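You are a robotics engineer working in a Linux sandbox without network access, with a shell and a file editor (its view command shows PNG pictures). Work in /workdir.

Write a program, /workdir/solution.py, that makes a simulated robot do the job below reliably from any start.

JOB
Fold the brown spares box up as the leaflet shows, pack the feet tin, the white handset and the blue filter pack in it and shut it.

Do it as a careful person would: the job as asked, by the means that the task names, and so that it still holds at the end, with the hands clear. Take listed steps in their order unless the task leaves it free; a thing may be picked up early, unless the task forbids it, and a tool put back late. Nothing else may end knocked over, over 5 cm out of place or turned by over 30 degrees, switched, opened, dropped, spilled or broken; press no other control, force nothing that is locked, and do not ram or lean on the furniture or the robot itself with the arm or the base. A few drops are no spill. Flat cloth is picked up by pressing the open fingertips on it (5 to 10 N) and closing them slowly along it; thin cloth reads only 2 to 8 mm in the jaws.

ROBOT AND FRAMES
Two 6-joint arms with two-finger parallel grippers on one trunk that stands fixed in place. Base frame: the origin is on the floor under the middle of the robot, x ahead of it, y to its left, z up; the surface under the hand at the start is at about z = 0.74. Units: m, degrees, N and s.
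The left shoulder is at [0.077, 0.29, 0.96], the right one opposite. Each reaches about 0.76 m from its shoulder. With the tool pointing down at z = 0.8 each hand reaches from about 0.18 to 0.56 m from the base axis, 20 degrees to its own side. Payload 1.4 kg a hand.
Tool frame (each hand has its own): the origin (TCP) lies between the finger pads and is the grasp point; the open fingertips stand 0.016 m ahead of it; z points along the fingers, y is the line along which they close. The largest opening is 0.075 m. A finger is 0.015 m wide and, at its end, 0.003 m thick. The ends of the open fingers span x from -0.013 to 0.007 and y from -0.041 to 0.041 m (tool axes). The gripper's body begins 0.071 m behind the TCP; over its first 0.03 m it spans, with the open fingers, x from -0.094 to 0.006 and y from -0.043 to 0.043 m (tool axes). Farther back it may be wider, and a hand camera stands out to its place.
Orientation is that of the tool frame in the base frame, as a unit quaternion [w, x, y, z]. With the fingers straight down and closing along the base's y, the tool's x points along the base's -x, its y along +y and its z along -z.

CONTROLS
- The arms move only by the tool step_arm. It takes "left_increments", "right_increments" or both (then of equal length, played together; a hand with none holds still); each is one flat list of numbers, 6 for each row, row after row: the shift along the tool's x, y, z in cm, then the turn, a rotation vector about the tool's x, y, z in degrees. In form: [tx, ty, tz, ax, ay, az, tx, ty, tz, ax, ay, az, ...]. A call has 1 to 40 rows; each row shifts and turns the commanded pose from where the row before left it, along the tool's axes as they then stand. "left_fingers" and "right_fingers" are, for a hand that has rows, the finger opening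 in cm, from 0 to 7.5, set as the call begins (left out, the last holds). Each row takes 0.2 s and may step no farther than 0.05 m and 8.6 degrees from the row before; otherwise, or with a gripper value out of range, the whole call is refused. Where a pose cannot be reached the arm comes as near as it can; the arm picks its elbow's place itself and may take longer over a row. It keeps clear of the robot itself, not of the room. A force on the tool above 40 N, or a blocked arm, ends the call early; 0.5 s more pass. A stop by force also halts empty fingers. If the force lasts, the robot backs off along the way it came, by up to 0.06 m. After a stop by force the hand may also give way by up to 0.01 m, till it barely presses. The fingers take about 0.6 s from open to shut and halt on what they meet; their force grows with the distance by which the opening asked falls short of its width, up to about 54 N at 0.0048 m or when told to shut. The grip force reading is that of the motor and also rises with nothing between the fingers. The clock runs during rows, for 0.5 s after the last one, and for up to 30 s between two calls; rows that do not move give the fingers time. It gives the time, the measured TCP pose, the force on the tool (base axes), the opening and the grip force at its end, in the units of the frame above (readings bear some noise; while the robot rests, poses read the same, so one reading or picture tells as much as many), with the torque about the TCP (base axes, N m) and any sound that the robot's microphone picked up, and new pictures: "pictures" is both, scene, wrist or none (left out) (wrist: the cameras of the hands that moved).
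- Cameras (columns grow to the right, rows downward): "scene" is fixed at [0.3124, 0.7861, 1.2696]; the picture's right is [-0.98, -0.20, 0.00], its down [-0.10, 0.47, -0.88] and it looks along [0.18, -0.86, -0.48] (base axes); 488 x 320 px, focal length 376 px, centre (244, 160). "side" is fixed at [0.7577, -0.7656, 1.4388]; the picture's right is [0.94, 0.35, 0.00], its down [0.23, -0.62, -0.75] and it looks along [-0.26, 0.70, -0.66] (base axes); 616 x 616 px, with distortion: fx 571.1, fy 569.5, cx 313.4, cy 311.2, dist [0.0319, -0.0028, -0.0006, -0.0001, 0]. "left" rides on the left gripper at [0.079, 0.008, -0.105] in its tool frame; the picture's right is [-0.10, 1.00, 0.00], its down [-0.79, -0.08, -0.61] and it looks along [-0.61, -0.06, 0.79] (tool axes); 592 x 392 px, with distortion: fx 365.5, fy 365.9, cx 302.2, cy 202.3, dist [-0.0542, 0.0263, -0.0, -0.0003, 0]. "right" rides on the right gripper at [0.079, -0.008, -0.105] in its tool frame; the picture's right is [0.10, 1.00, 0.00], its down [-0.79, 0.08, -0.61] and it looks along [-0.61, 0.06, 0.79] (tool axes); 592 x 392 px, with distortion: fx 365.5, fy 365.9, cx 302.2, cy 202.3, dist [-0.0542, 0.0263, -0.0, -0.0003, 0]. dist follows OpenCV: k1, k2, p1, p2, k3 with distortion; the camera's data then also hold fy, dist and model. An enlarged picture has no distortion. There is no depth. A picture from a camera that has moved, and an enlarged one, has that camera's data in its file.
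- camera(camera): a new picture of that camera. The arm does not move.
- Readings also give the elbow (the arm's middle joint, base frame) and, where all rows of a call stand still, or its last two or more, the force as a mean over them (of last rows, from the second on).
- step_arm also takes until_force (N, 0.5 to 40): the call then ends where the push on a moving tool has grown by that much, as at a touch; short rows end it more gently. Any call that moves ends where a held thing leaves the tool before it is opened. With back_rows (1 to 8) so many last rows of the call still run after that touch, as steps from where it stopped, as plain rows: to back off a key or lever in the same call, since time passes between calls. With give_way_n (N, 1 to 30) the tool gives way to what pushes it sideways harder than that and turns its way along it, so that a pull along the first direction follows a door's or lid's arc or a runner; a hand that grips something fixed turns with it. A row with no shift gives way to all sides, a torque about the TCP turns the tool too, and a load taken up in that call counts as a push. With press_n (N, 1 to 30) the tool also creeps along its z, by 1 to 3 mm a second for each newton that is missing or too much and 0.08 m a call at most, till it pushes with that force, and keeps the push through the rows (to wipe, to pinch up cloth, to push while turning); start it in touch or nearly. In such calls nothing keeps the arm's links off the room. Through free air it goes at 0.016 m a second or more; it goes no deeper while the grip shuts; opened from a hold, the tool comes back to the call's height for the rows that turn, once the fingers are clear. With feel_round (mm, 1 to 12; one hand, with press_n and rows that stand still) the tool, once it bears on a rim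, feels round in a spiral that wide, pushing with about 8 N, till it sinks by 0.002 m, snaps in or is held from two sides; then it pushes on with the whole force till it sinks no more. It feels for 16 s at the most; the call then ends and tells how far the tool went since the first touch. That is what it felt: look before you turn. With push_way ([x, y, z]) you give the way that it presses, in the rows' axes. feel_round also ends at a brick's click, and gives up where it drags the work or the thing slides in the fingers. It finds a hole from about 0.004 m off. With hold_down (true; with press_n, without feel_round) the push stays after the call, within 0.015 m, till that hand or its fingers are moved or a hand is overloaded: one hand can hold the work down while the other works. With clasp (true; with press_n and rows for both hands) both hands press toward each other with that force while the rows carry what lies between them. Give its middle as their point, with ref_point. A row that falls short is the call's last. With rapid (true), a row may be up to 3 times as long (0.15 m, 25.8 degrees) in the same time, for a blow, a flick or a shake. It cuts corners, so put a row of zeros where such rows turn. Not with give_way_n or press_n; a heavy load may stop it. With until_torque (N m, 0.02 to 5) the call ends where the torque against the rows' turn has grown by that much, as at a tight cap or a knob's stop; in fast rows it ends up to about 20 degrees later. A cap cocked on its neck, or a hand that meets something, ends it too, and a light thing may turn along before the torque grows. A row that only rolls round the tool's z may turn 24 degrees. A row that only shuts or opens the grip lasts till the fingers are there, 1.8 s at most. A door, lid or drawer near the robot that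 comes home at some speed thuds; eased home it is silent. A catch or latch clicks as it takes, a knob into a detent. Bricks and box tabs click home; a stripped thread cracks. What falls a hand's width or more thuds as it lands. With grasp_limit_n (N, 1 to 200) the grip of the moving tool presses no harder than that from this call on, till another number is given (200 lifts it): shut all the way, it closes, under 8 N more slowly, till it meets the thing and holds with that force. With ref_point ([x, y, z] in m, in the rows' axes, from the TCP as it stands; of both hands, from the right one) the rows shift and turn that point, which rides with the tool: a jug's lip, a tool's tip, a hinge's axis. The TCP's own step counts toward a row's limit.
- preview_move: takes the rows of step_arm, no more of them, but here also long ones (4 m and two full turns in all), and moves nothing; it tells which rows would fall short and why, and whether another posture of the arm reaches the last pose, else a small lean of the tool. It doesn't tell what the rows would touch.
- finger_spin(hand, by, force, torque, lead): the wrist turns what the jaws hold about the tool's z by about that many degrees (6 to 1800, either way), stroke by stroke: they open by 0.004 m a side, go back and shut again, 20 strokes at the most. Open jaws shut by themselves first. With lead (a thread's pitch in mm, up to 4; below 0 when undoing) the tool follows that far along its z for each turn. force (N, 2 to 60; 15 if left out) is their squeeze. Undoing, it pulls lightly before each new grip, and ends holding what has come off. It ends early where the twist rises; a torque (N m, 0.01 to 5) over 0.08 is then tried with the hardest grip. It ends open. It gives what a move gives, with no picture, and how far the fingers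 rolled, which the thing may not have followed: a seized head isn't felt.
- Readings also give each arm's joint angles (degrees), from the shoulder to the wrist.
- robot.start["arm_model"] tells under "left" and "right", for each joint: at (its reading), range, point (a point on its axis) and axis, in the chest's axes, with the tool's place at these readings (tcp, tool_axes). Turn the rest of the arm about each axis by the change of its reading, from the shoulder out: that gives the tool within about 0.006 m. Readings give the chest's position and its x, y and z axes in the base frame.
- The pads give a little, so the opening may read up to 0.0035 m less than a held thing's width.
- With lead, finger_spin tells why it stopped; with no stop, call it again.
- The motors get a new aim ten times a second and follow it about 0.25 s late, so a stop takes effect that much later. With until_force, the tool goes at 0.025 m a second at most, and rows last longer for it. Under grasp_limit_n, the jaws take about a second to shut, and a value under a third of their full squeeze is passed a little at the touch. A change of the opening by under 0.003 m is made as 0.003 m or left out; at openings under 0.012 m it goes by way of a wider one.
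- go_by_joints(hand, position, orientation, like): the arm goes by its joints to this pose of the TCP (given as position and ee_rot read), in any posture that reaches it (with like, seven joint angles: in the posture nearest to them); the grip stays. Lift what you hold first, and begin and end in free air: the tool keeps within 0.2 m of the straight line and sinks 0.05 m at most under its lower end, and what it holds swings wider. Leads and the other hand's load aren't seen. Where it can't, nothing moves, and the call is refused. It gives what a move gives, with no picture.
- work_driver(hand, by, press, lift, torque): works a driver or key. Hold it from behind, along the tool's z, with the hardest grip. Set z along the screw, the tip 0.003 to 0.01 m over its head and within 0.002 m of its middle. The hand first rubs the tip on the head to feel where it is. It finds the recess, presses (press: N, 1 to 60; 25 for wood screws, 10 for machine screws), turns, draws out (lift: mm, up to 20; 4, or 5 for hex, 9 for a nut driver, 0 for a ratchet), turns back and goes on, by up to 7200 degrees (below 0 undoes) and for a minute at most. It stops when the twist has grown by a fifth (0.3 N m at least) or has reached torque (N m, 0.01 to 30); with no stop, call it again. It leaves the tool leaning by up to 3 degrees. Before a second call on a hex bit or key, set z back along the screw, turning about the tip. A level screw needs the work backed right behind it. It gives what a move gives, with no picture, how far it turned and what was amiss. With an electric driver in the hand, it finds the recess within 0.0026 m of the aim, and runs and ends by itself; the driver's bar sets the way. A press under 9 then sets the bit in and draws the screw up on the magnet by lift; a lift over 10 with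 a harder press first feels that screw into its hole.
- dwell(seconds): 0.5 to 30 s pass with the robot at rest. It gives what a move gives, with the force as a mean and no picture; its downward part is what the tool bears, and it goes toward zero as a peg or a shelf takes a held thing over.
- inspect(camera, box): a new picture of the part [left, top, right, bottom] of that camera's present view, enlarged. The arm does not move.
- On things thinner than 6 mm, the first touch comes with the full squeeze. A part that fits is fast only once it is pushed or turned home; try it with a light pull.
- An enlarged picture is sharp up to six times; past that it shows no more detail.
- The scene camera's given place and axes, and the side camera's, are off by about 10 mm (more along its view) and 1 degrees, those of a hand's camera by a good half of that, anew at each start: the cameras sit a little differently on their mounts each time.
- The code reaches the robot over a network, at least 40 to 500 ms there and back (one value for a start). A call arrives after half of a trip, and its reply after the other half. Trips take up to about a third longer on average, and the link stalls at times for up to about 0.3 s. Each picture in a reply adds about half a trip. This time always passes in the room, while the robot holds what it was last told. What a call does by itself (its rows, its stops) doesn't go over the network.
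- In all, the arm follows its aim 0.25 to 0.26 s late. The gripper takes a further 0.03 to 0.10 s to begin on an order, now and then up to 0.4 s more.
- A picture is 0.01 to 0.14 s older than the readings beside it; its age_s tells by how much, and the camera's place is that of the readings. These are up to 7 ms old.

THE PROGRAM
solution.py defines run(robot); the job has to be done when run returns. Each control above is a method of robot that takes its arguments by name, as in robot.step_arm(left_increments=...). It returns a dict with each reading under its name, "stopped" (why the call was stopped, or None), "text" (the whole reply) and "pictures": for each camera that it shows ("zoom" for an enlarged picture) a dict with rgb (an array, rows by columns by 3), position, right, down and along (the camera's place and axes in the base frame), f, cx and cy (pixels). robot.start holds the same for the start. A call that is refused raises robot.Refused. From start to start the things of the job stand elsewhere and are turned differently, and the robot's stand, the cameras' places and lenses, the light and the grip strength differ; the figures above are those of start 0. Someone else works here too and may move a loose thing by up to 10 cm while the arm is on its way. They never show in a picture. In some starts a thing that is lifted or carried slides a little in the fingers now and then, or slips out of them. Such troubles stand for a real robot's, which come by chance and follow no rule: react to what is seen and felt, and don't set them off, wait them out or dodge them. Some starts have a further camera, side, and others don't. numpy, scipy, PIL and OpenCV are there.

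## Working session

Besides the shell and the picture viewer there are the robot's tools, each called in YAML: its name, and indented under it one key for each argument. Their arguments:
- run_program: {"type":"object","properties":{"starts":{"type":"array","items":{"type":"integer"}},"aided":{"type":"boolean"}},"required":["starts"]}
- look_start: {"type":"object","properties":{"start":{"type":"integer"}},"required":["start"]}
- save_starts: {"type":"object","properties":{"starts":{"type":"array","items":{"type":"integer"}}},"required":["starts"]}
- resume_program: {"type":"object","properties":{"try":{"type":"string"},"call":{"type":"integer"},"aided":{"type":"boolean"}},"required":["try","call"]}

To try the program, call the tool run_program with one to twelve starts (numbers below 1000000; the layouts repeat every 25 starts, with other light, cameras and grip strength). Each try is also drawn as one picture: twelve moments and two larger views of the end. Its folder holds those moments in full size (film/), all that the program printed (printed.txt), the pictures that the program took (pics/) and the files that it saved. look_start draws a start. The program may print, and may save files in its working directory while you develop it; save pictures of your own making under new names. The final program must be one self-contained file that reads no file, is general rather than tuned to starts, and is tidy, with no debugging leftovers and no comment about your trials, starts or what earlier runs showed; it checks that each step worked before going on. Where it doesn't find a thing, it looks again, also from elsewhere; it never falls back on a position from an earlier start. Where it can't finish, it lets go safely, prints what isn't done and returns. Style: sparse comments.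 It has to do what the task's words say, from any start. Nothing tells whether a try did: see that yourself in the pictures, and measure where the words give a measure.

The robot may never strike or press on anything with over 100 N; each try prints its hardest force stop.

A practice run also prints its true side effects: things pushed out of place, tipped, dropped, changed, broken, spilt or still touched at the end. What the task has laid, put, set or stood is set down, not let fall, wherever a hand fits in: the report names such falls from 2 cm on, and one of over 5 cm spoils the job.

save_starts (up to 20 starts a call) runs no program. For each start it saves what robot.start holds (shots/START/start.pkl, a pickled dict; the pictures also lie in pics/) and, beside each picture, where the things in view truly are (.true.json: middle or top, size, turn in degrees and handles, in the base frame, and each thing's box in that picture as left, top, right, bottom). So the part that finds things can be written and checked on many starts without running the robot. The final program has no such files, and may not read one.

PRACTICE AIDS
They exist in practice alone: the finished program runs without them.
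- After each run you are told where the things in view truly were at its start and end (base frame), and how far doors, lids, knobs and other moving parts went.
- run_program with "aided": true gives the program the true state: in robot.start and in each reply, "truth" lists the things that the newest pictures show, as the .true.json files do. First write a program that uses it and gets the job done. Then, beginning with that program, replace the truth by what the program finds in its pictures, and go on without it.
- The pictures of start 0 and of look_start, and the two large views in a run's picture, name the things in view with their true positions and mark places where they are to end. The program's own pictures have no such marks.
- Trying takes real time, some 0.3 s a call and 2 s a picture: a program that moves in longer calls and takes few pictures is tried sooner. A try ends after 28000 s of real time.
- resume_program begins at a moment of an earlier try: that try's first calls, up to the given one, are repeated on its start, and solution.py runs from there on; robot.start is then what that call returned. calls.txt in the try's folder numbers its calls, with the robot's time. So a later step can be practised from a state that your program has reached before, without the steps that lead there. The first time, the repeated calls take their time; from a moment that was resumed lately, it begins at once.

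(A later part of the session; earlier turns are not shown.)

```bash
cd /workdir && cat src/55_table.py; cat tools/ed.py; cat tools/build.sh
```

```text
# ---------------------------------------------------------------- the table and the loose things

def level_grid(low, high, step, z):
    x, y = np.mgrid[low[0]:high[0]:step, low[1]:high[1]:step]
    return np.stack([x, y, np.full_like(x, z)], -1)


def mosaic(views, points, seen_in):
    """The mean of what the views show at the points, by how sharply each sees them, and that weight."""
    total, weights = 0.0, 1e-6
    for view in views:
        eye = view.place()[0]
        clear = np.float32(view.sample(view.clear, view.pixels(points)) > 0.99)
        weight = clear * (0.3 * (eye[2] - TABLE) / ((points - eye) ** 2).sum(-1)) ** 2
        total, weights = total + weight * seen_in(view, points, clear), weights + weight
    return np.float32(total / weights), weights


def signed_distance(mask):
    outside, inside = (cv2.distanceTransform(np.uint8(m), cv2.DIST_L2, 5) for m in (~mask, mask))
    return np.minimum(outside, 999) - inside


class Table:
    """A map of the table's top and of the cloth that lies about on it."""

    LOW, HIGH, CELL = vec(0.1, -0.65), vec(0.85, 0.6), 0.003

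    def __init__(self, views):
        self.points = level_grid(self.LOW, self.HIGH, self.CELL, TABLE)
        light, _ = mosaic(views, self.points, lambda v, p, _: v.sample(v.colours, v.pixels(p))[..., 0])
        x, y = self.points[:, 0, 0], self.points[0, :, 1]
        profile = np.median(light[x < 0.45][:, np.abs(y) < 0.25], axis=1)
        self.edge = x[1 + np.argmax(profile[2:] - profile[:-2])]
        top, _ = mosaic(views, self.points, lambda v, p, _: v.sample(v.table + v.card + v.cloth, v.pixels(p)))
        top = cv2.morphologyEx(np.uint8(top > 0.6), cv2.MORPH_CLOSE, np.ones((25, 25))) > 0
        self.inland = self.CELL * signed_distance(~top | (x < self.edge)[:, None])
        self.cloth = np.zeros(top.shape, bool)
        self.update(views, True)

    def update(self, views, stirred):
        """Maps the cloth anew; it can have spread only to where it was stirred."""
        cloth, weight = mosaic(views, self.points, lambda v, p, _: v.sample(v.cloth, v.pixels(p + 0.007 * UP)))
        cloth = np.uint8(np.where(weight > 0.1, (cloth > 0.75) & (self.cloth | stirred), self.cloth))
        outlines = cv2.findContours(cv2.morphologyEx(cloth, cv2.MORPH_OPEN, np.ones((3, 3))),
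                                    cv2.RETR_EXTERNAL, cv2.CHAIN_APPROX_SIMPLE)[0]
        self.cloth = cv2.drawContours(0 * cloth, [o for o in outlines if cv2.contourArea(o) > 40], -1, 1, -1) > 0
        self.off_cloth = self.CELL * signed_distance(self.cloth)
        tops = (self.points + np.clip(0.015 - self.off_cloth, 0, 0.06)[..., None] * UP)[::5, ::5]
        self.heaps = tops[self.off_cloth[::5, ::5] < -0.008]

    def off(self, *groups):
        """A map of the distance from the convex hulls of groups of points."""
        covered = np.zeros(self.cloth.shape, np.uint8)
        for points in groups:
            cells = np.int32(((points[:, 1::-1] - self.LOW[::-1]) / self.CELL).round())
            cv2.fillConvexPoly(covered, cv2.convexHull(cells), 1)
        return self.CELL * signed_distance(covered > 0)

    def at(self, field, points):
        cells = np.clip(((points[..., :2] - self.LOW) / self.CELL).round(), 0, np.subtract(field.shape, 1))
        return field[tuple(np.moveaxis(cells.astype(int), -1, 0))]


class Thing:
    """Something to be packed. Its axes are u along it and v across, in mm; slot is its place in the box."""

    symmetry, round, grip = 180, False, 20

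    def __init__(self):
        self.place, self.packed = None, False

    def pattern(self, u, v):
        """The look of the top, and where that counts."""
        raise NotImplementedError

    def shade(self, light, warm):
        return light

    def seen_in(self, view, points, clear):
        """The local contrast at the height of the top, and where the colour could be this thing's."""
        light, warm, _ = view.sample(view.colours, view.pixels(points + UP * self.size[2] / 1000)).transpose(2, 0, 1)
        shade, spread = self.shade(light, warm), 0.03 / (points[1, 0, 0] - points[0, 0, 0])
        mean = cv2.GaussianBlur(shade * clear, (0, 0), spread) / (cv2.GaussianBlur(clear, (0, 0), spread) + 1e-4)
        return np.stack([shade - mean, band(warm, -0.3, 0.24, 0.1)])

    def match(self, views, table, centre, reach, step, turns):
        half = int(np.hypot(*self.size[:2]) / 2000 / step + 0.008 / step)
        points = level_grid(centre - reach - half * step, centre + reach + half * step, step, TABLE)
        (image, likely), weight = mosaic(views, points, self.seen_in)
        covered = np.float32(np.minimum(weight / 0.03, 1) * (table.at(table.inland, points) > -0.012))
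        x, y = 1000 * step * (np.mgrid[-3 * half - 1:3 * half + 2, -3 * half - 1:3 * half + 2] / 3)
        best = (0.0, None)
        for turn in turns:
            pattern, mask = (cv2.resize(np.float32(part), None, fx=1 / 3, fy=1 / 3, interpolation=cv2.INTER_AREA)
                             for part in self.pattern(x * cosd(turn) + y * sind(turn), y * cosd(turn) - x * sind(turn)))
            mask /= mask.sum()
            pattern -= (pattern * mask).sum()
            spread = cv2.filter2D(image ** 2, -1, mask) - cv2.filter2D(image, -1, mask) ** 2 + 0.06 ** 2
            score = cv2.filter2D(image, -1, pattern * mask) / np.sqrt(spread * (pattern ** 2 * mask).sum())
            score *= cv2.filter2D(likely, -1, mask) * cv2.filter2D(covered, -1, mask) ** 2
            score *= (np.abs(points[..., :2] - centre) < reach).all(-1)
            cell = np.unravel_index(np.argmax(score), score.shape)
            if score[cell] > best[0]:
                best = score[cell], vec(*points[cell][:2], turn)
        return best

    def find(self, views, table, reach=None, least=0.62):
        """Looks for it on the whole table or round its last place, which is kept if it is not seen."""
        if not views:
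            return False
        area = (self.place[:2], reach) if reach else (vec(0.5, 0), vec(0.32, 0.58))
        score, place = self.match(views, table, *area, 0.0025, range(0, self.symmetry, 9))
        if score > 0.6 * least:
            score, place = self.match(views, table, place[:2], 0.01, 0.001, place[2] + np.arange(-7.5, 8, 1.5))
        if score > least:
            self.place = place
        return score > least

    def frame(self, place=None):
        x, y, turn = self.place if place is None else place
        axes = rot(2, np.radians(turn))
        return Frame(vec(x, y, TABLE), axes[:, 0], axes[:, 1])

    def corners(self):
        return vec((1, 1, 2), (1, -1, 2), (-1, -1, 2), (-1, 1, 2)) / 2

    def outline(self, place=None):
        """Points round its top."""
        corners = self.frame(place).world(self.corners() * self.size)
        return np.concatenate(np.linspace(corners, np.roll(corners, 1, 0), 4, endpoint=False))


class Tin(Thing):
    name, size, slot = "feet tin", vec(55, 55, 24), (-30, -25, 0)
    round = True

    def pattern(self, u, v):
        return (np.abs(u) < 20.5) & (np.abs(v) < 8.5), np.hypot(u, v) < 26

    def shade(self, light, warm):
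        return 0.5 * light + 2 * warm

    def corners(self):
        return np.array([(*polar(0.5, angle), 1) for angle in range(0, 360, 30)])


class Handset(Thing):
    name, size, slot = "white handset", vec(115, 38, 17), (0, 43, 0)
    symmetry = 360

    def pattern(self, u, v):
        keys = np.min([np.hypot(u - at, np.abs(v) - 9) for at in (-43.5, -29.5, -15.5, 42.5)], axis=0)
        return (keys > 4.3) & (np.hypot(u - 10.5, v) > 11), (np.abs(u) < 53) & (np.abs(v) < 16)


class Pack(Thing):
    name, size, slot = "blue filter pack", vec(70, 45, 20), (41, -27, 90)
    grip = 9

    def pattern(self, u, v):
        beyond = np.maximum(np.abs(u) - 35, np.abs(v) - 22.5)
        return beyond < 0, beyond < 7

    def seen_in(self, view, points, clear):
        """What is blue both at the height of its top and of its foot is its plan."""
        letters = np.ones((2 * int(0.004 / (points[1, 0, 0] - points[0, 0, 0])) + 1,) * 2)
        blue = [cv2.morphologyEx(band(view.sample(view.colours, view.pixels(points + UP * z))[..., 1], -9, -0.6, 0.45),
                                 cv2.MORPH_CLOSE, letters) for z in (0, self.size[2] / 1000)]
        return np.stack([np.minimum(*blue), np.ones_like(clear)])
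def sub(f,a,b,n=1):
    import glob;f=glob.glob('/workdir/src/'+f+'*')[0] if f[0].isdigit() else f
    s=open(f).read();assert a in s,(f,a);open(f,'w').write(s.replace(a,b) if n==0 else s.replace(a,b,n))
def span(f,a,b,new):
    import glob;f=glob.glob('/workdir/src/'+f+'*')[0] if f[0].isdigit() else f
    s=open(f).read();i=s.index(a);j=s.index(b,i) if b else len(s);open(f,'w').write(s[:i]+new+s[j:])
#!/bin/bash
cd /workdir; cat src/[0-8]*.py exp/dev.py - > solution.py; python3 -m py_compile solution.py
```

```bash
cd /workdir && diff -r src old/src_060 && echo same; ls runs | tail -10; cat tools/calls.py; cat tools/brief.py
```

```text
same
059_start24
059_start3
060_start11
060_start23
060_start32
060_start35
060_start38
060_start41
060_start46
060_start47
exec(open('/workdir/tools/lib.py').read())
# calls.py run a b [panel names]: tips in the box frame as then believed
R=Run(sys.argv[1]);a,b=map(int,sys.argv[2:4]);l=([l for l in R.looks if l['n']>a]+[{**R.looks[-1],'before':R.looks[-1]['after']}])[0];B=box_frame(*l['before'][0],l['mirror']);n0=R.shots[0]['n']-R.shots[0]['i'];A=R.arms;A.cal=l['cal'];T={}
for i,(n,k,r) in enumerate(R.log):
    T.update({t['name'][17:]:t for t in r.get('truth',[]) if t['name'].startswith('brown')})
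    if n!='step_arm' or not a<=i+n0<=b: continue
    A.reading=r;o=[]
    for h in HANDS:
        if h+'_increments' in k:
            A.way[h]=np.zeros(6);p,M=A.pose(h);z=M[:,2]@B.axes
            o.append('%s %s ln%.0f,%.0f w%.1f%s g%.0f F%s'%(h[0],','.join('%.1f'%v for v in B.local(p)),*np.degrees(np.arctan2(z[:2],-z[2])),A.opening(h),'(%.0f)'%(10*k[h+'_fingers']) if h+'_fingers' in k else '',r[h+'_finger_force'],','.join('%.0f'%v for v in r[h+'_force']@B.axes)))
    print(i+n0,*o,*['%.0f'%T[x]['now'] for x in sys.argv[4:]],r.get('heard') or '')
import re,sys
for s in sys.argv[2:]:
    o=[]
    for l in open(f'runs/{sys.argv[1]}_start{s}/out.txt'):
        m=re.match(r'(\d+) (\w+)( [-\d,.]+)? > (.*)',l)
        if l.startswith('== creased'): break
        if m:
            w=[x for x in m[4].split() if re.match(r'!?(s[NF]|w[NF]|flap|inner|front|e[NF][fb])=',x) and x.split('=')[1] not in('1','-0','-1','0')]
            k=m[2]
            o.append('/' if k=='slide' else (k[:4]+':' if k in('park','roll_front') else '')+(','.join(w).replace('inner','i').replace('flap','f').replace('=','') or '.'))
        elif 'STOP' in l: o.append('STOP')
        elif l.startswith('  plan'): o.append('P')
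        elif re.match(r'[a-z ]+:',l): o.append('['+l.split(':')[1][:28]+']')
    print(s,' '.join(o))
```

```bash
cd /workdir && cat runs/060_start46/out.txt; echo; cat runs/060_start32/out.txt | tail -30; echo; cat runs/060_start35/out.txt
```

```text
found 408,244,-98.8 agree 0.97 415,247,-98.3 edge 0.265 tin=337,509,56 hand=499,493,-164 pack=740,-217,96
== survey 15 2min
== free 15 2min
15 slide 398,124,-90.0 > at=394,142,-90.7   
22 raising > at=397,142,-90.9 sF=4   
37 raising > at=400,142,-91.2 sF=13 !sF=18  
55 raising > at=402,142,-91.4 sF=35   
70 raising > at=404,142,-91.5 sF=62   
87 slide 426,124,-90.0 > at=427,117,-90.2   
94 slide 426,124,-90.0 > at=425,129,-90.2   
101 raising > at=425,128,-90.2 sN=5   
116 raising > at=422,128,-89.9 sN=7   
133 raising > at=420,129,-89.7 sN=11 !sN=15  
149 raising > at=419,129,-89.6 sN=30   
164 raising > at=418,128,-89.6 sN=58   
182 setting > at=394,124,-84.0 eFf=-2   
196 setting > at=369,118,-78.3 sF=60 eFf=-1 eFb=2   
209 slide 398,124,-90.0 > at=385,129,-87.0   
216 setting > at=357,123,-80.4 sF=61 eFf=-2 eFb=1   
FAILED setting a side upright
end 09:14 09:32 230 cpu 37 at=356,123,-80.6 sN=58 sF=59

262 turning > sN=67 eNf=90   
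276 turning > at=399,99,-92.1 sF=72 eFf=80   
290 turning > at=399,99,-92.0 sF=71 eFf=91   
== ears 304 25min
  plan pinch left 90 y=-12 pitch=15 room=8
304 lifting > at=399,103,-92.0 inner=8 !inner=3  
  plan pinch left 90 y=-12 pitch=15 room=8
320 lifting > at=399,108,-92.0 inner=9 !ridge=5 !inner=4  
  plan pinch left 90 y=-12 pitch=15 room=8
337 lifting > at=400,114,-92.0 !inner=5  
  plan pinch left 90 y=-12 pitch=15 room=8
355 lifting > at=400,120,-92.2 inner=14 !inner=10  
  plan pinch left 90 y=-12 pitch=15 room=8
373 lifting > at=400,124,-92.1 inner=17 !inner=11  
  plan pinch left 90 y=-12 pitch=15 room=8
389 lifting > at=400,128,-92.2 inner=22 !inner=14  
405 setting > at=400,128,-92.1 sN=84   
418 setting > sF=88   
431 crease_ridge > front=16 ridge=40 !front=21 !ridge=14 !inner=44  
   STOP [('roll_front', 1670)] +474  the held thing left the tool; the commanded pose is
locking the front wall: the wall has not rolled over
456 roll_front > at=401,128,-92.0 front=54 ridge=7 inner=100 !ridge=34 !inner=73  
   STOP [('roll_front', 1670)] +523  the held thing left the tool; the commanded pose is
507 roll_front > at=401,128,-92.1 front=50 ridge=35 inner=74   
locking the front wall: the wall has not rolled over
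565 roll_front > at=401,129,-92.0 front=52 ridge=10 inner=85 !ridge=22 !inner=73  
590 roll_front > at=401,129,-91.9 ridge=19 inner=90 !ridge=34 !inner=73  
   STOP [('roll_front', 1670)] +660  the held thing left the tool; the commanded pose is
FAILED REAL TIME LIMIT
end 09:14 10:12 677 cpu 92 at=401,130,-91.8 front=91 ridge=59 inner=120 sN=88 eNf=90 eNb=90 sF=88 eFf=90 eFb=93

found 328,-69,96.8 agree 0.99 336,-61,98.0 edge 0.139 tin=388,-572,147!223,353,-130 hand=416,318,-120 pack=629,-334,168
== survey 15 2min
15 draw_out 288,-79,91.1 PIN 478,-65,1 > at=319,-78,101.3   
  plan draw_out left y=161 x=1 heading=-7 lean=0 pin_heading=4 pin_lean=0 room=-6
drawing the box out: left hand out of reach, approached as far as the arm can: row 1 (row 1: the arm would meet the robot's body; short by 0.017 m and 3.0 degrees)
32 draw_out 279,-68,95.6 PIN 481,-80,1 FIRM > at=321,-75,102.2   
FAILED REAL TIME LIMIT
end 09:13 10:13 60 cpu 18 at=319,-76,102.0
```

```bash
cd /workdir && export OMP_NUM_THREADS=1; python3 tools/calls.py 060.32 436 452 "front wall" "wall top" "inner wall"; for s in 23 11 38 47 41; do n=$(grep -m1 crease_ridge runs/060_start$s/out.txt | cut -d' ' -f1); echo "-- $s $n"; python3 tools/calls.py 060.$s $((n+11)) $((n+18)) "front wall" "wall top" "inner wall"; done; sed -n 1,60p src/40_box.py
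```

```text
436 l 18.3,-199.5,89.6 ln0,49 w24.4(24) g0 F2,1,-0 -0 6 14 
437 l 18.4,-195.9,25.2 ln0,50 w24.4 g0 F3,2,1 -0 6 14 
438 l 19.5,-167.8,12.9 ln1,50 w24.4 g0 F-2,-2,-1 -0 6 14 
439 l 19.4,-165.6,17.3 ln0,50 w4.0(0) g14 F-0,-2,2 -0 9 20 
440 l 20.3,-86.5,82.6 ln1,-14 w2.4 g16 F3,-4,0 77 11 18 
441 l 20.0,-142.2,62.6 ln0,27 w2.4 g17 F2,1,-0 38 9 17 
442 l 18.8,-139.6,64.0 ln0,28 w26.4(26) g0 F2,-0,0 37 8 16 
443 l 15.8,-123.8,35.2 ln-0,28 w26.4 g0 F0,-0,0 37 8 16 
444 l 15.5,-123.8,34.9 ln-0,28 w2.0(0) g49 F-0,-4,4 41 7 15 
445 l 16.4,-136.9,6.1 ln0,-18 w2.0 g50 F1,-1,5 2 34 72 
446 l 15.4,-138.5,4.3 ln0,-19 w6.6(7) g2 F1,-1,8 -0 28 74 
447 l 15.7,-137.0,3.6 ln0,-19 w2.2(0) g50 F1,1,10 -0 27 82 
448 l 16.6,-129.9,30.8 ln0,-14 w2.0 g51 F-2,-0,-1 31 19 54 
449 l 17.2,-127.3,30.5 ln0,-13 w30.2(30) g0 F-2,0,-1 27 15 47 
450 l 14.3,-109.8,99.1 ln-1,-12 w30.0 g0 F-0,-1,-1 21 14 44 
451 l 18.8,-182.9,110.3 ln0,-13 w30.0 g0 F-3,1,-1 21 14 44 
452 r 4.3,30.2,1.2 ln-9,-14 w0.0 g39 F1,1,3 21 14 44 
-- 23 415
426 l 16.1,-141.8,61.8 ln0,28 w26.5(26) g0 F3,1,0 38 4 19 
427 l 15.2,-123.6,33.0 ln0,28 w26.5 g0 F1,-2,2 38 4 19 
428 l 14.9,-123.6,32.7 ln0,28 w2.0(0) g56 F-0,-3,4 41 4 18 
429 l 15.9,-133.7,4.8 ln0,-17 w2.0 g56 F1,-1,6 -0 66 42 
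430 l 14.7,-134.5,1.2 ln-0,-18 w6.6(7) g2 F2,0,7 -0 64 40 
431 l 14.7,-133.7,2.1 ln0,-18 w3.1(0) g56 F3,0,8 -0 80 31 
432 l 15.5,-127.6,27.6 ln0,-13 w2.3 g56 F-4,1,-1 30 57 18 
433 l 15.8,-127.1,27.6 ln0,-13 w29.6(30) g0 F-2,0,-1 26 44 18 
-- 11 377
388 l 16.1,-137.4,61.5 ln-0,28 w25.6(26) g0 F0,1,1 40 5 16 
389 l 15.0,-120.0,34.0 ln-1,28 w25.6 g0 F1,-1,2 40 5 16 
390 l 14.9,-120.0,33.8 ln-1,28 w2.4(0) g57 F-0,-3,3 45 7 12 
391 l 15.9,-131.7,4.5 ln-0,-18 w2.5 g57 F1,-1,3 1 94 14 
392 l 15.0,-133.6,2.4 ln-0,-19 w7.0(7) g1 F1,-0,6 -0 76 27 
393 l 14.5,-132.5,2.3 ln-0,-18 w2.9(0) g57 F1,1,9 -0 90 21 
394 l 15.8,-125.1,29.6 ln-0,-12 w2.4 g57 F-3,1,-1 34 58 12 
395 l 16.6,-123.7,29.3 ln0,-12 w30.4(30) g0 F-2,1,-2 25 50 15 
-- 38 372
383 l 15.5,-136.3,62.9 ln-0,28 w26.5(26) g0 F2,1,0 40 5 15 
384 l 12.7,-119.7,36.1 ln-1,28 w26.5 g0 F0,-0,0 40 5 15 
385 l 12.7,-119.7,36.0 ln-1,28 w2.3(0) g50 F-0,-3,4 45 4 13 
386 l 14.0,-131.4,4.9 ln-0,-18 w2.3 g50 F0,-1,4 -0 81 28 
387 l 12.9,-133.0,2.2 ln-0,-19 w8.2(7) g1 F2,-1,7 -0 74 29 
388 l 12.5,-131.8,2.6 ln-0,-19 w3.1(0) g50 F2,-1,7 -0 85 26 
389 l 13.2,-125.1,30.9 ln-0,-13 w2.3 g50 F-3,0,-1 33 57 14 
390 l 15.2,-123.6,30.3 ln0,-12 w30.4(30) g0 F-3,1,-1 26 48 16 
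-- 47 357
368 l 19.9,-134.9,61.7 ln0,28 w25.6(26) g0 F1,0,1 42 4 15 
369 l 16.8,-118.1,34.8 ln-0,28 w25.6 g0 F-1,-0,1 42 4 15 
370 l 17.1,-118.0,34.4 ln-0,28 w2.7(0) g50 F-1,-2,5 48 7 9 
371 l 17.6,-131.9,10.6 ln0,-18 w2.5 g50 F2,-1,7 12 88 10 
372 l 16.8,-134.4,2.7 ln0,-19 w7.1(7) g0 F0,0,7 -0 75 30 
373 l 16.8,-133.2,3.1 ln0,-19 w2.9(0) g50 F0,0,10 -0 89 24 
374 l 18.2,-125.6,31.1 ln0,-13 w2.5 g50 F-4,0,-0 36 57 12 
375 l 19.1,-122.6,30.7 ln0,-12 w30.5(30) g0 F-2,1,0 27 50 16 
-- 41 429
440 l 14.6,-137.0,60.2 ln-0,28 w25.7(26) g0 F1,1,1 42 7 13 
441 l 12.5,-119.4,34.8 ln-1,28 w25.7 g0 F0,-0,1 42 7 13 
442 l 12.2,-121.1,34.4 ln-1,28 w2.4(0) g57 F-1,-3,3 46 8 9 
443 l 13.5,-133.7,4.9 ln-0,-19 w2.4 g57 F3,-1,4 3 93 14 
444 l 12.3,-135.7,1.6 ln-0,-19 w7.0(7) g0 F1,0,6 -0 78 27 
445 l 12.1,-135.3,1.6 ln-0,-19 w2.7(0) g57 F2,0,8 -0 90 21 
446 l 13.0,-127.3,29.8 ln0,-13 w2.4 g57 F-2,2,-1 34 59 12 
447 l 14.1,-123.8,29.2 ln0,-12 w30.5(30) g0 F-2,1,-2 26 51 15 


# ---------------------------------------------------------------- the box
# Box axes, in mm from the middle of its base: y toward the lid, x toward the robot.

NEAR, FAR, BACK, FRONT = 1, -1, 1, -1
HALF, WALL, RIDGE, INNER, LID, FLAP, WING = 86.5, 45.1, 6.7, 44.0, 163.0, 36.7, 36.8
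CARD, EAR_HINGE, WING_HINGE = 3.0, 83.2, 82.1


class Panel:
    """A convex piece of the blank, with points along its rim."""

    def __init__(self, parent, hinge, out, corners):
        self.parent, self.hinge, self.axis = parent, vec(*hinge, 0), cross(vec(*out, 0), UP)
        self.corners = np.array([vec(*c, 0) for c in corners])
        sides = np.roll(self.corners, -1, 0) - self.corners
        normals = np.array([unit(cross(side, UP)) for side in sides])
        self.normals = normals * np.sign(normals[0] @ (self.corners[0] - self.corners.mean(0)))
        self.offsets = (self.normals * self.corners).sum(1)
        counts = (np.linalg.norm(sides, axis=1) / 5).astype(int)
        rim = [(corner + side * (i + 0.8) / (count + 0.6), normal)
               for corner, side, normal, count in zip(self.corners, sides, self.normals, counts)
               for i in range(count)]
        self.rim, self.outward = np.array(rim).transpose(1, 0, 2)


def make_panels():
    def strip(parent, y, length, near_width, far_width):
        corners = [(-near_width, y), (near_width, y), (far_width, y + length), (-far_width, y + length)]
        return Panel(parent, (0, y), (0, np.sign(length)), corners)

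    panels = {"base": strip(None, -HALF, 2 * HALF, HALF, HALF),
              "front": strip("base", -HALF, -WALL, 88, 88),
              "ridge": strip("front", -HALF - WALL, -RIDGE, 84, 84),
              "inner": strip("ridge", -HALF - WALL - RIDGE, -INNER, 83.5, 80.8),
              "back": strip("base", HALF, WALL, HALF, HALF),
              "lid": strip("back", HALF + WALL, LID, WING_HINGE, WING_HINGE),
              "flap": strip("lid", HALF + WALL + LID, FLAP, 76.8, 65.4)}
    wing = [(WING_HINGE, 137.8), (96.3, 142.7), (107.3, 157), (118.9, 178), (118.9, 273.7), (WING_HINGE, 288)]
    for k in (NEAR, FAR):
        side = [(HALF, -EAR_HINGE), (HALF + WALL, -EAR_HINGE), (HALF + WALL, EAR_HINGE), (HALF, EAR_HINGE)]
        panels["side", k] = Panel("base", (k * HALF, 0), (k, 0), np.multiply(side, (k, 1)))
        panels["wing", k] = Panel("lid", (k * WING_HINGE, 0), (k, 0), np.multiply(wing, (k, 1)))
        tab = [(31.5, -182.3), (63.5, -182.3), (63.5, -185), (31.5, -185)]
        panels["tab", k] = Panel("inner", tab[0], (0, -1), np.multiply(tab, (k, 1)))
        for end, tip in ((FRONT, 143.2), (BACK, 135.1)):
            ear = [(89.9, EAR_HINGE), (129.7, EAR_HINGE), (129.7, tip - 19.3), (119.6, tip), (89.9, tip)]
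            panels["ear", k, end] = Panel(("side", k), (0, end * EAR_HINGE), (0, end),
                                          np.multiply(ear, (k, end)))
    return panels


PANELS = make_panels()


def box_frame(x, y, heading, mirror):
    """The box's axes when its lid lies toward heading (in radians)."""
    along = rot(2, heading)[:, 0]
    return Frame(vec(x, y, TABLE), mirror * cross(along, UP), along)
```

```bash
cd /workdir && cat runs/060_start41/out.txt | tail -42; echo; cat runs/060_start47/out.txt | tail -50
```

```text
343 lifting > at=398,111,-89.2 inner=11 !inner=7  
358 lifting > at=398,113,-89.1 inner=16 !inner=10  
373 lifting > at=398,115,-89.2 inner=18 !inner=13  
388 lifting > at=398,117,-89.2 inner=26 !inner=18  
403 setting > sN=87   
416 setting > sF=87   
429 crease_ridge > at=398,117,-89.1 front=20 ridge=43 !front=24 !ridge=49  
   heard click, click
454 roll_front > at=397,117,-88.8 front=91 ridge=63 inner=1 !ridge=86 !inner=93  agree 0.82/8
493 spread_sides > at=398,118,-89.1 front=90 ridge=90 inner=90 sN=90 eNf=90 sF=90 eFf=90   agree 0.84/4
== front 506 36min
506 folding > at=399,118,-88.8 wF=13 !wF=19  
521 folding > at=401,118,-89.3 wF=26 !wF=36  
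536 folding > at=405,119,-88.7 wF=85   
555 slide 418,100,-90.0 > at=420,92,-89.3   agree 0.84/4
562 folding > at=421,92,-88.9 wN=10 !wN=4  
577 folding > at=422,93,-88.7 wN=12   agree 0.83/4
592 folding > at=422,93,-88.3 wN=9 !wN=14  
607 slide 418,100,-90.0 > at=415,104,-90.3   agree 0.82/4
614 folding > at=417,104,-89.9 wN=26 !wN=32  agree 0.83/4
629 folding > at=417,103,-89.4 wN=76   agree 0.85/4
648 folding > at=418,103,-89.2 wN=85   agree 0.79/4
667 folding > at=418,98,-89.2 flap=8 !flap=15 FOLD+2-4 agree 0.83/4
683 folding > at=418,92,-89.2 flap=16 !flap=23 FOLD+6-11 agree 0.83/4
701 folding > at=418,86,-89.2 flap=29 !flap=34  agree 0.81/4
== creased 718 49min
701 folding > at=419,86,-89.3 eNb=87 eFb=84   
720 sweep_ear > at=418,86,-89.2 eNb=86 eFb=85   agree 0.85/4
   STOP [('carry', 1426)] +742  the force on the tool passed its limit at 40 N (the
738 fetch >    
754 tin=479,472,152
packing the feet tin: the feet tin is not in the jaws
754 fetch > at=418,86,-89.0  tin=487,471,170 
packing the feet tin: the feet tin is not under the hand
776 fetch > at=418,86,-89.1   
packing the feet tin: the feet tin is not under the hand
781 fetch >    
packing the feet tin: the feet tin is not under the hand
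797 fetch > at=418,86,-89.2   
813 fetch > at=418,86,-89.3  tin=448,112,-179!443,103,-18 
FAILED REAL TIME LIMIT
end 09:13 10:11 846 cpu 144 at=419,86,-89.4 front=89 ridge=86 inner=93 flap=34 sN=89 wN=87 eNf=90 eNb=89 sF=89 wF=82 eFf=90 eFb=87

157 setting > at=409,105,-87.8 sF=92 eFf=-23 eFb=-23   
178 setting > at=408,105,-87.7 sN=78 eNf=-1   
194 setting > at=408,104,-87.8 sN=92 eNf=-35 eNb=-36   
== sides 214 17min
214 turning > at=408,105,-87.8 sN=80 eNb=91   
228 turning > sF=81 eFb=84   
242 turning > eFb=90   
256 turning > at=408,104,-87.8 sN=76 eNf=89   
270 turning > at=408,105,-87.7 sF=77 eFf=88   
== ears 284 23min
284 lifting > at=408,106,-87.8 inner=9   
299 lifting > at=408,108,-87.8 inner=14   
316 lifting > at=408,110,-87.8 inner=21   
331 setting > at=407,110,-87.7 sN=88   
344 setting > at=408,110,-87.7 sF=92   
357 crease_ridge > at=407,112,-87.6 front=24 ridge=44   
   heard click, click
382 roll_front > at=408,113,-87.8 front=82 ridge=92 inner=97 !front=89 !inner=89  agree 0.82/4
426 spread_sides > at=407,112,-87.6 front=90 ridge=90 inner=90 sN=90 eNf=90 sF=90 eFf=90   
== front 439 35min
439 folding > at=408,112,-87.6 wF=14   
454 folding > at=407,113,-88.5 wF=31   
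469 folding > at=409,113,-88.3 wF=84   
487 folding > wF=91   
506 folding > at=408,112,-88.4   
521 folding > at=407,112,-88.7 wN=2   
537 folding > at=404,111,-89.3 wN=1   
555 folding > at=402,110,-90.0 wN=5   
572 folding > at=401,110,-90.0 wN=15   
587 folding > at=402,111,-89.3 wN=33   
602 folding > at=401,111,-89.5 wN=68   
619 folding > at=399,111,-89.6 wN=81   
637 folding > at=397,112,-89.8 wN=90   
655 folding > at=397,109,-89.8 flap=21   
671 folding > at=397,107,-89.8 flap=41   
== creased 686 49min
671 folding > at=396,108,-89.8 eFb=87   
690 fetch > at=397,108,-89.9  tin=423,126,126 
705 FOLD+1-5
706 FOLD+0+0
706 fetch >   hand=398,62,-180 
721 FOLD+1-5
723 FOLD+0+0
723 fetch > at=386,110,-88.3  tin=413,127,128 pack=356,135,-90!338,140,90 
739 pack=340,139,90
== packed 739 53min
739 raise_back_wall > at=386,109,-88.3 eNb=93 eFb=89   
739 raise_back_wall > at=385,111,-89.6 back=21 lid=7 flap=45 !back=27 !lid=-0 !flap=50 hand=388,64,-180 
FAILED REAL TIME LIMIT
end 09:14 10:12 781 cpu 117 at=385,109,-90.0 front=89 ridge=90 inner=89 back=87 lid=93 flap=87 sN=89 wN=88 eNf=90 eNb=89 sF=89 wF=89 eFf=90 eFb=89
```

```bash
cd /workdir && head -30 runs/057_start10/out.txt; tail -3 runs/057_start10/out.txt; for r in runs/05[789]_start{0,2,15,19,20}; do [ -d $r ] && { echo "-- $r"; sed -n '1,/== free/p' $r/out.txt | head -14; tail -2 $r/out.txt; }; done; sed -n 1,75p src/50_sight.py
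```

```text
found 328,-69,96.9 agree 0.99 336,-61,98.0 edge 0.136 tin=223,354,50 hand=416,318,-120 pack=630,-334,168
== survey 28
28 slide 278,-99,94.0 PIN 478,-71,1 > at=323,-91,106.9   agree 0.99/8
59 slide 273,-101,98.3 PIN 475,-80,1 > at=298,-99,106.8   
86 raising > at=299,-99,106.8 sF=13   
113 raising > at=297,-101,106.3 sF=33   
140 raising > at=298,-100,106.4 sF=61   
171 slide 366,-140,96.0 > at=350,-132,108.0   
185 slide 390,-152,102.2 PIN 340,-344,1 > at=357,-133,106.9   
   STOP [('slide', 1292)] +217  the force on the tool passed its limit at 40 N (the
211 slide 377,-133,104.1 PIN 346,-344,1 >    
228 slide 387,-133,101.2 PIN 343,-344,1 > at=385,-129,105.5   
254 slide 395,-119,105.5 PIN 361,-341,1 > at=391,-121,104.3   
280 slide 386,-100,90.0 > at=385,-97,93.2   
294 raising > at=382,-98,93.0 sN=16   
  plan pinch right 90 y=-9 pitch=-8 room=7
321 raising > at=383,-98,93.2 sN=35   
  plan pinch right 90 y=-10 pitch=-8 room=8
raising a side: right hand would fall short: row 1, 2 (row 1: the arm would meet the robot's body; short by 0.004 m and 4.0 degrees; no clear posture reaches the last pose from here; it does with the tool turned by [-2.0, 15.0, -2.0] degrees about the base axes)
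345 raising > at=383,-99,93.2 sN=34   
   STOP [('pinch', 1444)] +392  the arm was blocked (arm near the robot's body); th
368 raising > at=414,-89,97.8 sN=24   
404 slide 394,-119,95.0 PIN 541,-101,1 > at=401,-110,97.5   
431 slide 398,-100,90.0 > at=398,-95,91.6   
445 raising > sN=37   
472 raising > at=396,-96,91.5 sN=65   
503 setting > at=391,-95,90.5 sF=75 eFf=-2 eFb=-2   
528 setting > at=391,-95,90.4 sF=88 eFf=-9 eFb=-9   
559 setting > at=391,-95,90.5 sN=86 eNf=-10 eNb=-12   
== sides 590
TypeError: cannot unpack non-iterable numpy.float32 object

end 21:05 22:11 1224 cpu 98 at=394,-107,89.2 front=89 ridge=89 inner=90 flap=38 sN=89 wN=87 eNf=90 eNb=92 sF=89 wF=82 eFf=90 eFb=91
-- runs/057_start0
found 462,-46,-67.7 agree 0.99 451,-47,-68.0 edge 0.283 tin=408,306,130 hand=652,61,-153 pack=675,-427,112
== survey 28
28 slide 412,-16,-76.3 PIN 655,-164,1 > at=433,-20,-66.8   
52 slide 393,10,-75.4 PIN 643,-167,1 > at=399,9,-68.8   
78 slide 398,84,-90.0 > at=389,78,-84.4   
92 raising > at=391,78,-84.5 sF=14 !sF=18  
119 raising > at=389,78,-84.4 sF=33   
146 raising > sF=64   
  plan pinch left 90 y=3 pitch=-6 room=5
177 raising > at=388,78,-84.4 sN=22   
  plan pinch left 90 y=3 pitch=-6 room=5
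204 raising > at=390,78,-84.5 sN=38   
  plan pinch left 90 y=2 pitch=-6 room=6
231 raising > at=389,78,-84.5 sN=66   
== shut 1189
end 21:05 21:52 1189 cpu 100 at=410,95,-89.5 front=89 ridge=91 inner=88 back=87 lid=93 flap=87 sN=90 wN=88 eNf=90 eNb=89 sF=89 wF=88 eFf=90 eFb=89
-- runs/058_start0
found 462,-46,-67.7 agree 0.99 451,-47,-68.0 edge 0.283 tin=408,306,130 hand=652,61,-153 pack=676,-428,112
== survey 28 2min
28 lift_hem 631,-173 by 57,10 > at=465,-46,-65.8   
62 slide 425,-16,-71.5 > at=431,-22,-68.9   
== free 80 9min
120 fetch >   hand=563,308,-166 
end 06:05 06:16 138 cpu 23 at=396,71,-85.0 wF=1
-- runs/057_start2
found 484,-100,-63.1 agree 0.99 486,-96,-63.0 edge 0.271 tin=345,264,154 hand=560,228,44 pack=678,-520,120
== survey 28
28 slide 434,-70,-68.9 PIN 661,-179,1 > at=467,-82,-65.8   
54 slide 417,-52,-71.5 PIN 643,-173,1 > at=463,-76,-66.7   agree 0.99/8
84 slide 413,-46,-72.5 PIN 640,-170,1 > at=442,-57,-68.5   
110 slide 392,-67,-77.1 PIN 613,-155,1 > at=416,-65,-72.6   
136 slide 366,-55,-81.2 PIN 583,-110,1 > at=400,-55,-72.0   
162 slide 360,-25,-77.7 PIN 571,-107,1 > at=401,-40,-76.8   
188 slide 361,-20,-85.4 PIN 565,-101,1 > at=399,-35,-78.2   
214 slide 369,-5,-83.9 PIN 562,-104,1 > at=395,-21,-80.5   
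240 slide 365,9,-86.2 PIN 556,-98,1 > at=395,-13,-82.9   
266 slide 365,7,-91.5 PIN 550,-86,1 > at=396,-9,-84.6   
292 raising > at=396,-7,-83.8 sF=14   
319 slide 376,23,-89.5 PIN 550,-92,1 > at=393,5,-87.0   
  plan slide right y=211 x=-10 heading=0 lean=0 room=0.058
sliding the box: right hand would fall short: row 15 (row 15: the arm would meet the robot's body; short by 0.005 m and 1.0 degrees; no clear posture reaches the last pose from here; it does with the tool turned by [13.0, -8.0, 0.0] degrees about the base axes)
-- runs/058_start2
found 484,-100,-63.1 agree 0.99 486,-96,-63.0 edge 0.271 tin=345,264,154 hand=560,228,44 pack=679,-520,120
== survey 28 1min
28 lift_hem 628,-152 by 70,-7 > at=496,-98,-57.8   
FAILED REAL TIME LIMIT
end 06:05 06:22 81 cpu 13 at=498,-98,-57.3 sF=4 wF=1
FAILED REAL TIME LIMIT
end 06:05 06:22 81 cpu 13 at=498,-98,-57.3 sF=4 wF=1
-- runs/059_start15
found 434,-9,-92.7 agree 0.97 435,-9,-93.2 edge 0.223 tin=396,290,74 hand=514,375,-170 pack=636,-351,56
== survey 28 2min
28 draw_out 394,21,-89.9 PIN 580,-74,1 > at=407,11,-89.2   
== free 57 16min
FAILED REAL TIME LIMIT
end 06:52 08:12 1361 cpu 112 at=385,74,-93.0 front=89 ridge=88 inner=91 back=88 lid=72 flap=97 sN=89 wN=90 eNf=90 eNb=90 sF=89 wF=91 eFf=90 eFb=91
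-- runs/058_start19
found 441,118,-69.3 agree 0.98 454,121,-69.0 edge 0.262 tin=381,432,165 hand=517,434,64 pack=649,-271,159
== survey 28 1min
28 lift_hem 610,-29 by 59,15 > at=445,119,-64.8   
59 lift_hem 637,-11 by 49,1 > at=449,119,-61.8  ORAN+11+3 
  plan lift_hem right heading=24 lean=48 room=-9
   STOP [('lift_hem', 1306)] +111  the arm was blocked; the commanded pose is now the 
FAILED REAL TIME LIMIT
end 06:05 06:22 111 cpu 16 at=449,119,-61.3 lid=1 wF=2
FAILED REAL TIME LIMIT
end 06:05 06:22 111 cpu 16 at=449,119,-61.3 lid=1 wF=2
-- runs/059_start19
found 441,118,-69.3 agree 0.98 454,121,-69.0 edge 0.262 tin=381,432,165 hand=518,434,64 pack=649,-271,159
== survey 28 2min
28 draw_out 401,108,-75.1 PIN 640,-20,1 > at=422,111,-65.8   
56 draw_out 392,101,-71.5 PIN 628,-14,1 > at=413,106,-63.4   
82 draw_out 383,96,-69.2 PIN 637,-14,1 FIRM > at=361,93,-58.4  ORAN-4-2 agree 0.84/4
== free 113 74min
FAILED REAL TIME LIMIT
end 06:51 08:11 260 cpu 27 at=416,101,-87.0 eNb=1 sF=62 eFb=1
-- runs/057_start20
FAILED finding the flat box
end 21:05 21:08 80 cpu 12 at=316,-91,106.1 eNf=2
FAILED finding the flat box
end 21:05 21:08 80 cpu 12 at=316,-91,106.1 eNf=2
-- runs/058_start20
found 314,-91,105.7 agree 0.99 316,-91,106.1 edge 0.142 tin=252,312,22 hand=418,246,-10 pack=628,-356,132
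== survey 28 2min
28 lift_hem 466,-173 by 53,9 > at=319,-88,108.7  ORAN+10+4 
   STOP [('lift_hem', 1305)] +78  the force on the tool passed its limit at 40 N (the
60 lift_hem 481,-158 by 48,1 > at=317,-88,107.7   
FAILED REAL TIME LIMIT
end 06:05 06:21 118 cpu 18 at=317,-88,107.4 eNb=1 sF=1 eFf=1 eFb=1
FAILED REAL TIME LIMIT
end 06:05 06:21 118 cpu 18 at=317,-88,107.4 eNb=1 sF=1 eFf=1 eFb=1
-- runs/059_start20
found 314,-91,105.7 agree 0.99 316,-91,106.1 edge 0.142 tin=252,312,22 hand=418,246,-10 pack=628,-356,132
== survey 28 2min
28 draw_out 284,-101,99.9 PIN 487,-161,1 > at=307,-98,109.0   
drawing the box out: left hand would fall short: row 2, 3 (row 2: the arm would meet the robot's body; short by 0.012 m and 3.0 degrees; no clear posture reaches the last pose from here; it does with the tool turned by [-17.0, 23.0, 8.0] degrees about the base axes)
59 draw_out 277,-108,103.2 PIN 493,-164,1 FIRM > at=307,-100,108.4   
drawing the box out: left hand would fall short: row 2, 3, 4 (row 2: the arm would meet the robot's body; short by 0.022 m and 4.0 degrees; no clear posture reaches the last pose from here; it does with the tool turned by [-17.0, 23.0, 8.0] degrees about the base axes)
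FAILED REAL TIME LIMIT
end 06:51 08:12 113 cpu 17 at=306,-100,108.0 eNb=1 eFf=1
FAILED REAL TIME LIMIT
end 06:51 08:12 113 cpu 17 at=306,-100,108.0 eNb=1 eFf=1


# ---------------------------------------------------------------- seeing

def band(value, low, high, soft):
    """1 between low and high, fading to 0 over soft."""
    return np.clip(np.minimum(value - low, high - value) / soft + 1, 0, 1)


class View:
    """A picture from a hand's camera, with its colours taken relative to the table's."""

    def __init__(self, arms, hand, picture):
        self.arms, self.hand, self.q, self.way = arms, hand, arms.joints(hand), arms.way[hand].copy()
        self.cal = self.pose = None
        p, R = arms.read_pose(hand)
        axes = np.column_stack([picture[key] for key in ("right", "down", "along")])
        self.mount = R.T @ (picture["position"] - p), R.T @ axes
        self.focal = vec(picture["f"], picture.get("fy", picture["f"]))
        self.centre = vec(picture["cx"], picture["cy"]) - 0.5
        self.lens = picture.get("dist", np.zeros(5))
        red, green, blue = np.log(cv2.GaussianBlur(np.float32(picture["rgb"]), (0, 0), 0.8) + 6).T
        self.colours = np.stack([(red + green + blue) / 3, red - blue, 2 * green - red - blue]).T.copy()

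    def table_colour(self):
        x, y = np.mgrid[0.3:0.65:0.005, -0.4:0.5:0.005]
        colours = self.sample(self.colours, self.pixels(np.stack([x, y, 0 * x + TABLE], -1)))
        colours = colours[colours[..., 0] > 0]
        return np.median(colours[colours[:, 0] >= np.percentile(colours[:, 0], 80)], axis=0)

    def balance(self, table_colour, fingers):
        self.colours -= np.float32(table_colour)
        light, warm, green = self.colours.transpose(2, 0, 1)
        self.brown = band(warm, 0.3, 0.75, 0.12) * band(green, -0.04, 0.2, 0.08) * band(light, -1.7, 1, 0.3)
        self.card = self.brown * band(light, -1.3, 1, 0.3)
        self.table = band(warm, -0.15, 0.14, 0.12) * band(light, -0.9, 1, 0.4)
        self.cloth = band(warm, 0.5, 9, 0.15) * band(green, -9, -0.25, 0.15)
        self.clear = cv2.fillPoly(np.ones_like(self.card), fingers, 0)
        self.card *= self.clear
        self.table *= self.clear

    def mind_floor(self, edge):
        """Beyond the table's edge, what is brown but dark is floor rather than card."""
        eye, axes = self.place()
        a, b, c = cross(vec(0, 1, 0), vec(edge, 0, TABLE) - eye) @ axes
        v, u = np.indices(self.card.shape)
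        beyond = a * (u - self.centre[0]) / self.focal[0] + b * (v - self.centre[1]) / self.focal[1] + c > 0
        self.card[beyond] *= band(self.colours[beyond, 0], -0.8, 1, 0.2)

    def place(self, cal=None):
        cal = self.arms.cal[self.hand] if cal is None else cal
        if cal is not self.cal:
            p, R = true_pose(self.hand, self.q, cal, self.way)
            self.cal = cal
            self.pose = p + R @ (self.mount[0] + cal[11:14]), R @ exp_rot(cal[14:17]) @ self.mount[1]
        return self.pose

    def project(self, seen):
        """Pixels of points given in the camera's axes."""
        k1, k2, p1, p2, k3 = self.lens
        x, y = np.moveaxis(seen[..., :2] / np.maximum(seen[..., 2:], 1e-3), -1, 0)
        r2 = np.minimum(x * x + y * y, 2)
        gain = 1 + r2 * (k1 + r2 * (k2 + r2 * k3)) + np.clip(2 * p1 * y + 2 * p2 * x, -0.1, 0.1)
        return np.stack([x * gain + p2 * r2, y * gain + p1 * r2], -1) * self.focal + self.centre

    def pixels(self, points):
        eye, axes = self.place()
        return self.project((points - eye) @ axes)

    @staticmethod
    def sample(image, pixels):
        grid = np.float32(np.clip(pixels, -9, 9999)).reshape(-1, pixels.shape[-2], 2)
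        if grid.size == 0:
            return np.zeros(pixels.shape[:-1] + image.shape[2:])
        values = cv2.remap(image, grid, None, cv2.INTER_LINEAR)
```

```bash
cd /workdir && ls runs/060_start35 runs/060_start35/film | head -40; sed -n '/def draw_out/,/def draw_in/p' old/src_057/65_move.py;  sed -n '/def free_blank/,/def settle/p' old/src_057/75_order.py
```

```text
runs/060_start35:
calls.txt
film
film.png
log.pkl
looks.pkl
marks.pkl
out.txt
pics
printed.txt
solution.py

runs/060_start35/film:
00_0s.png
01_16s.png
02_26s.png
03_38s.png
04_61s.png
05_72s.png
06_77s.png
07_88s.png
08_101s.png
09_113s.png
10_127s.png
11_140s.png
```

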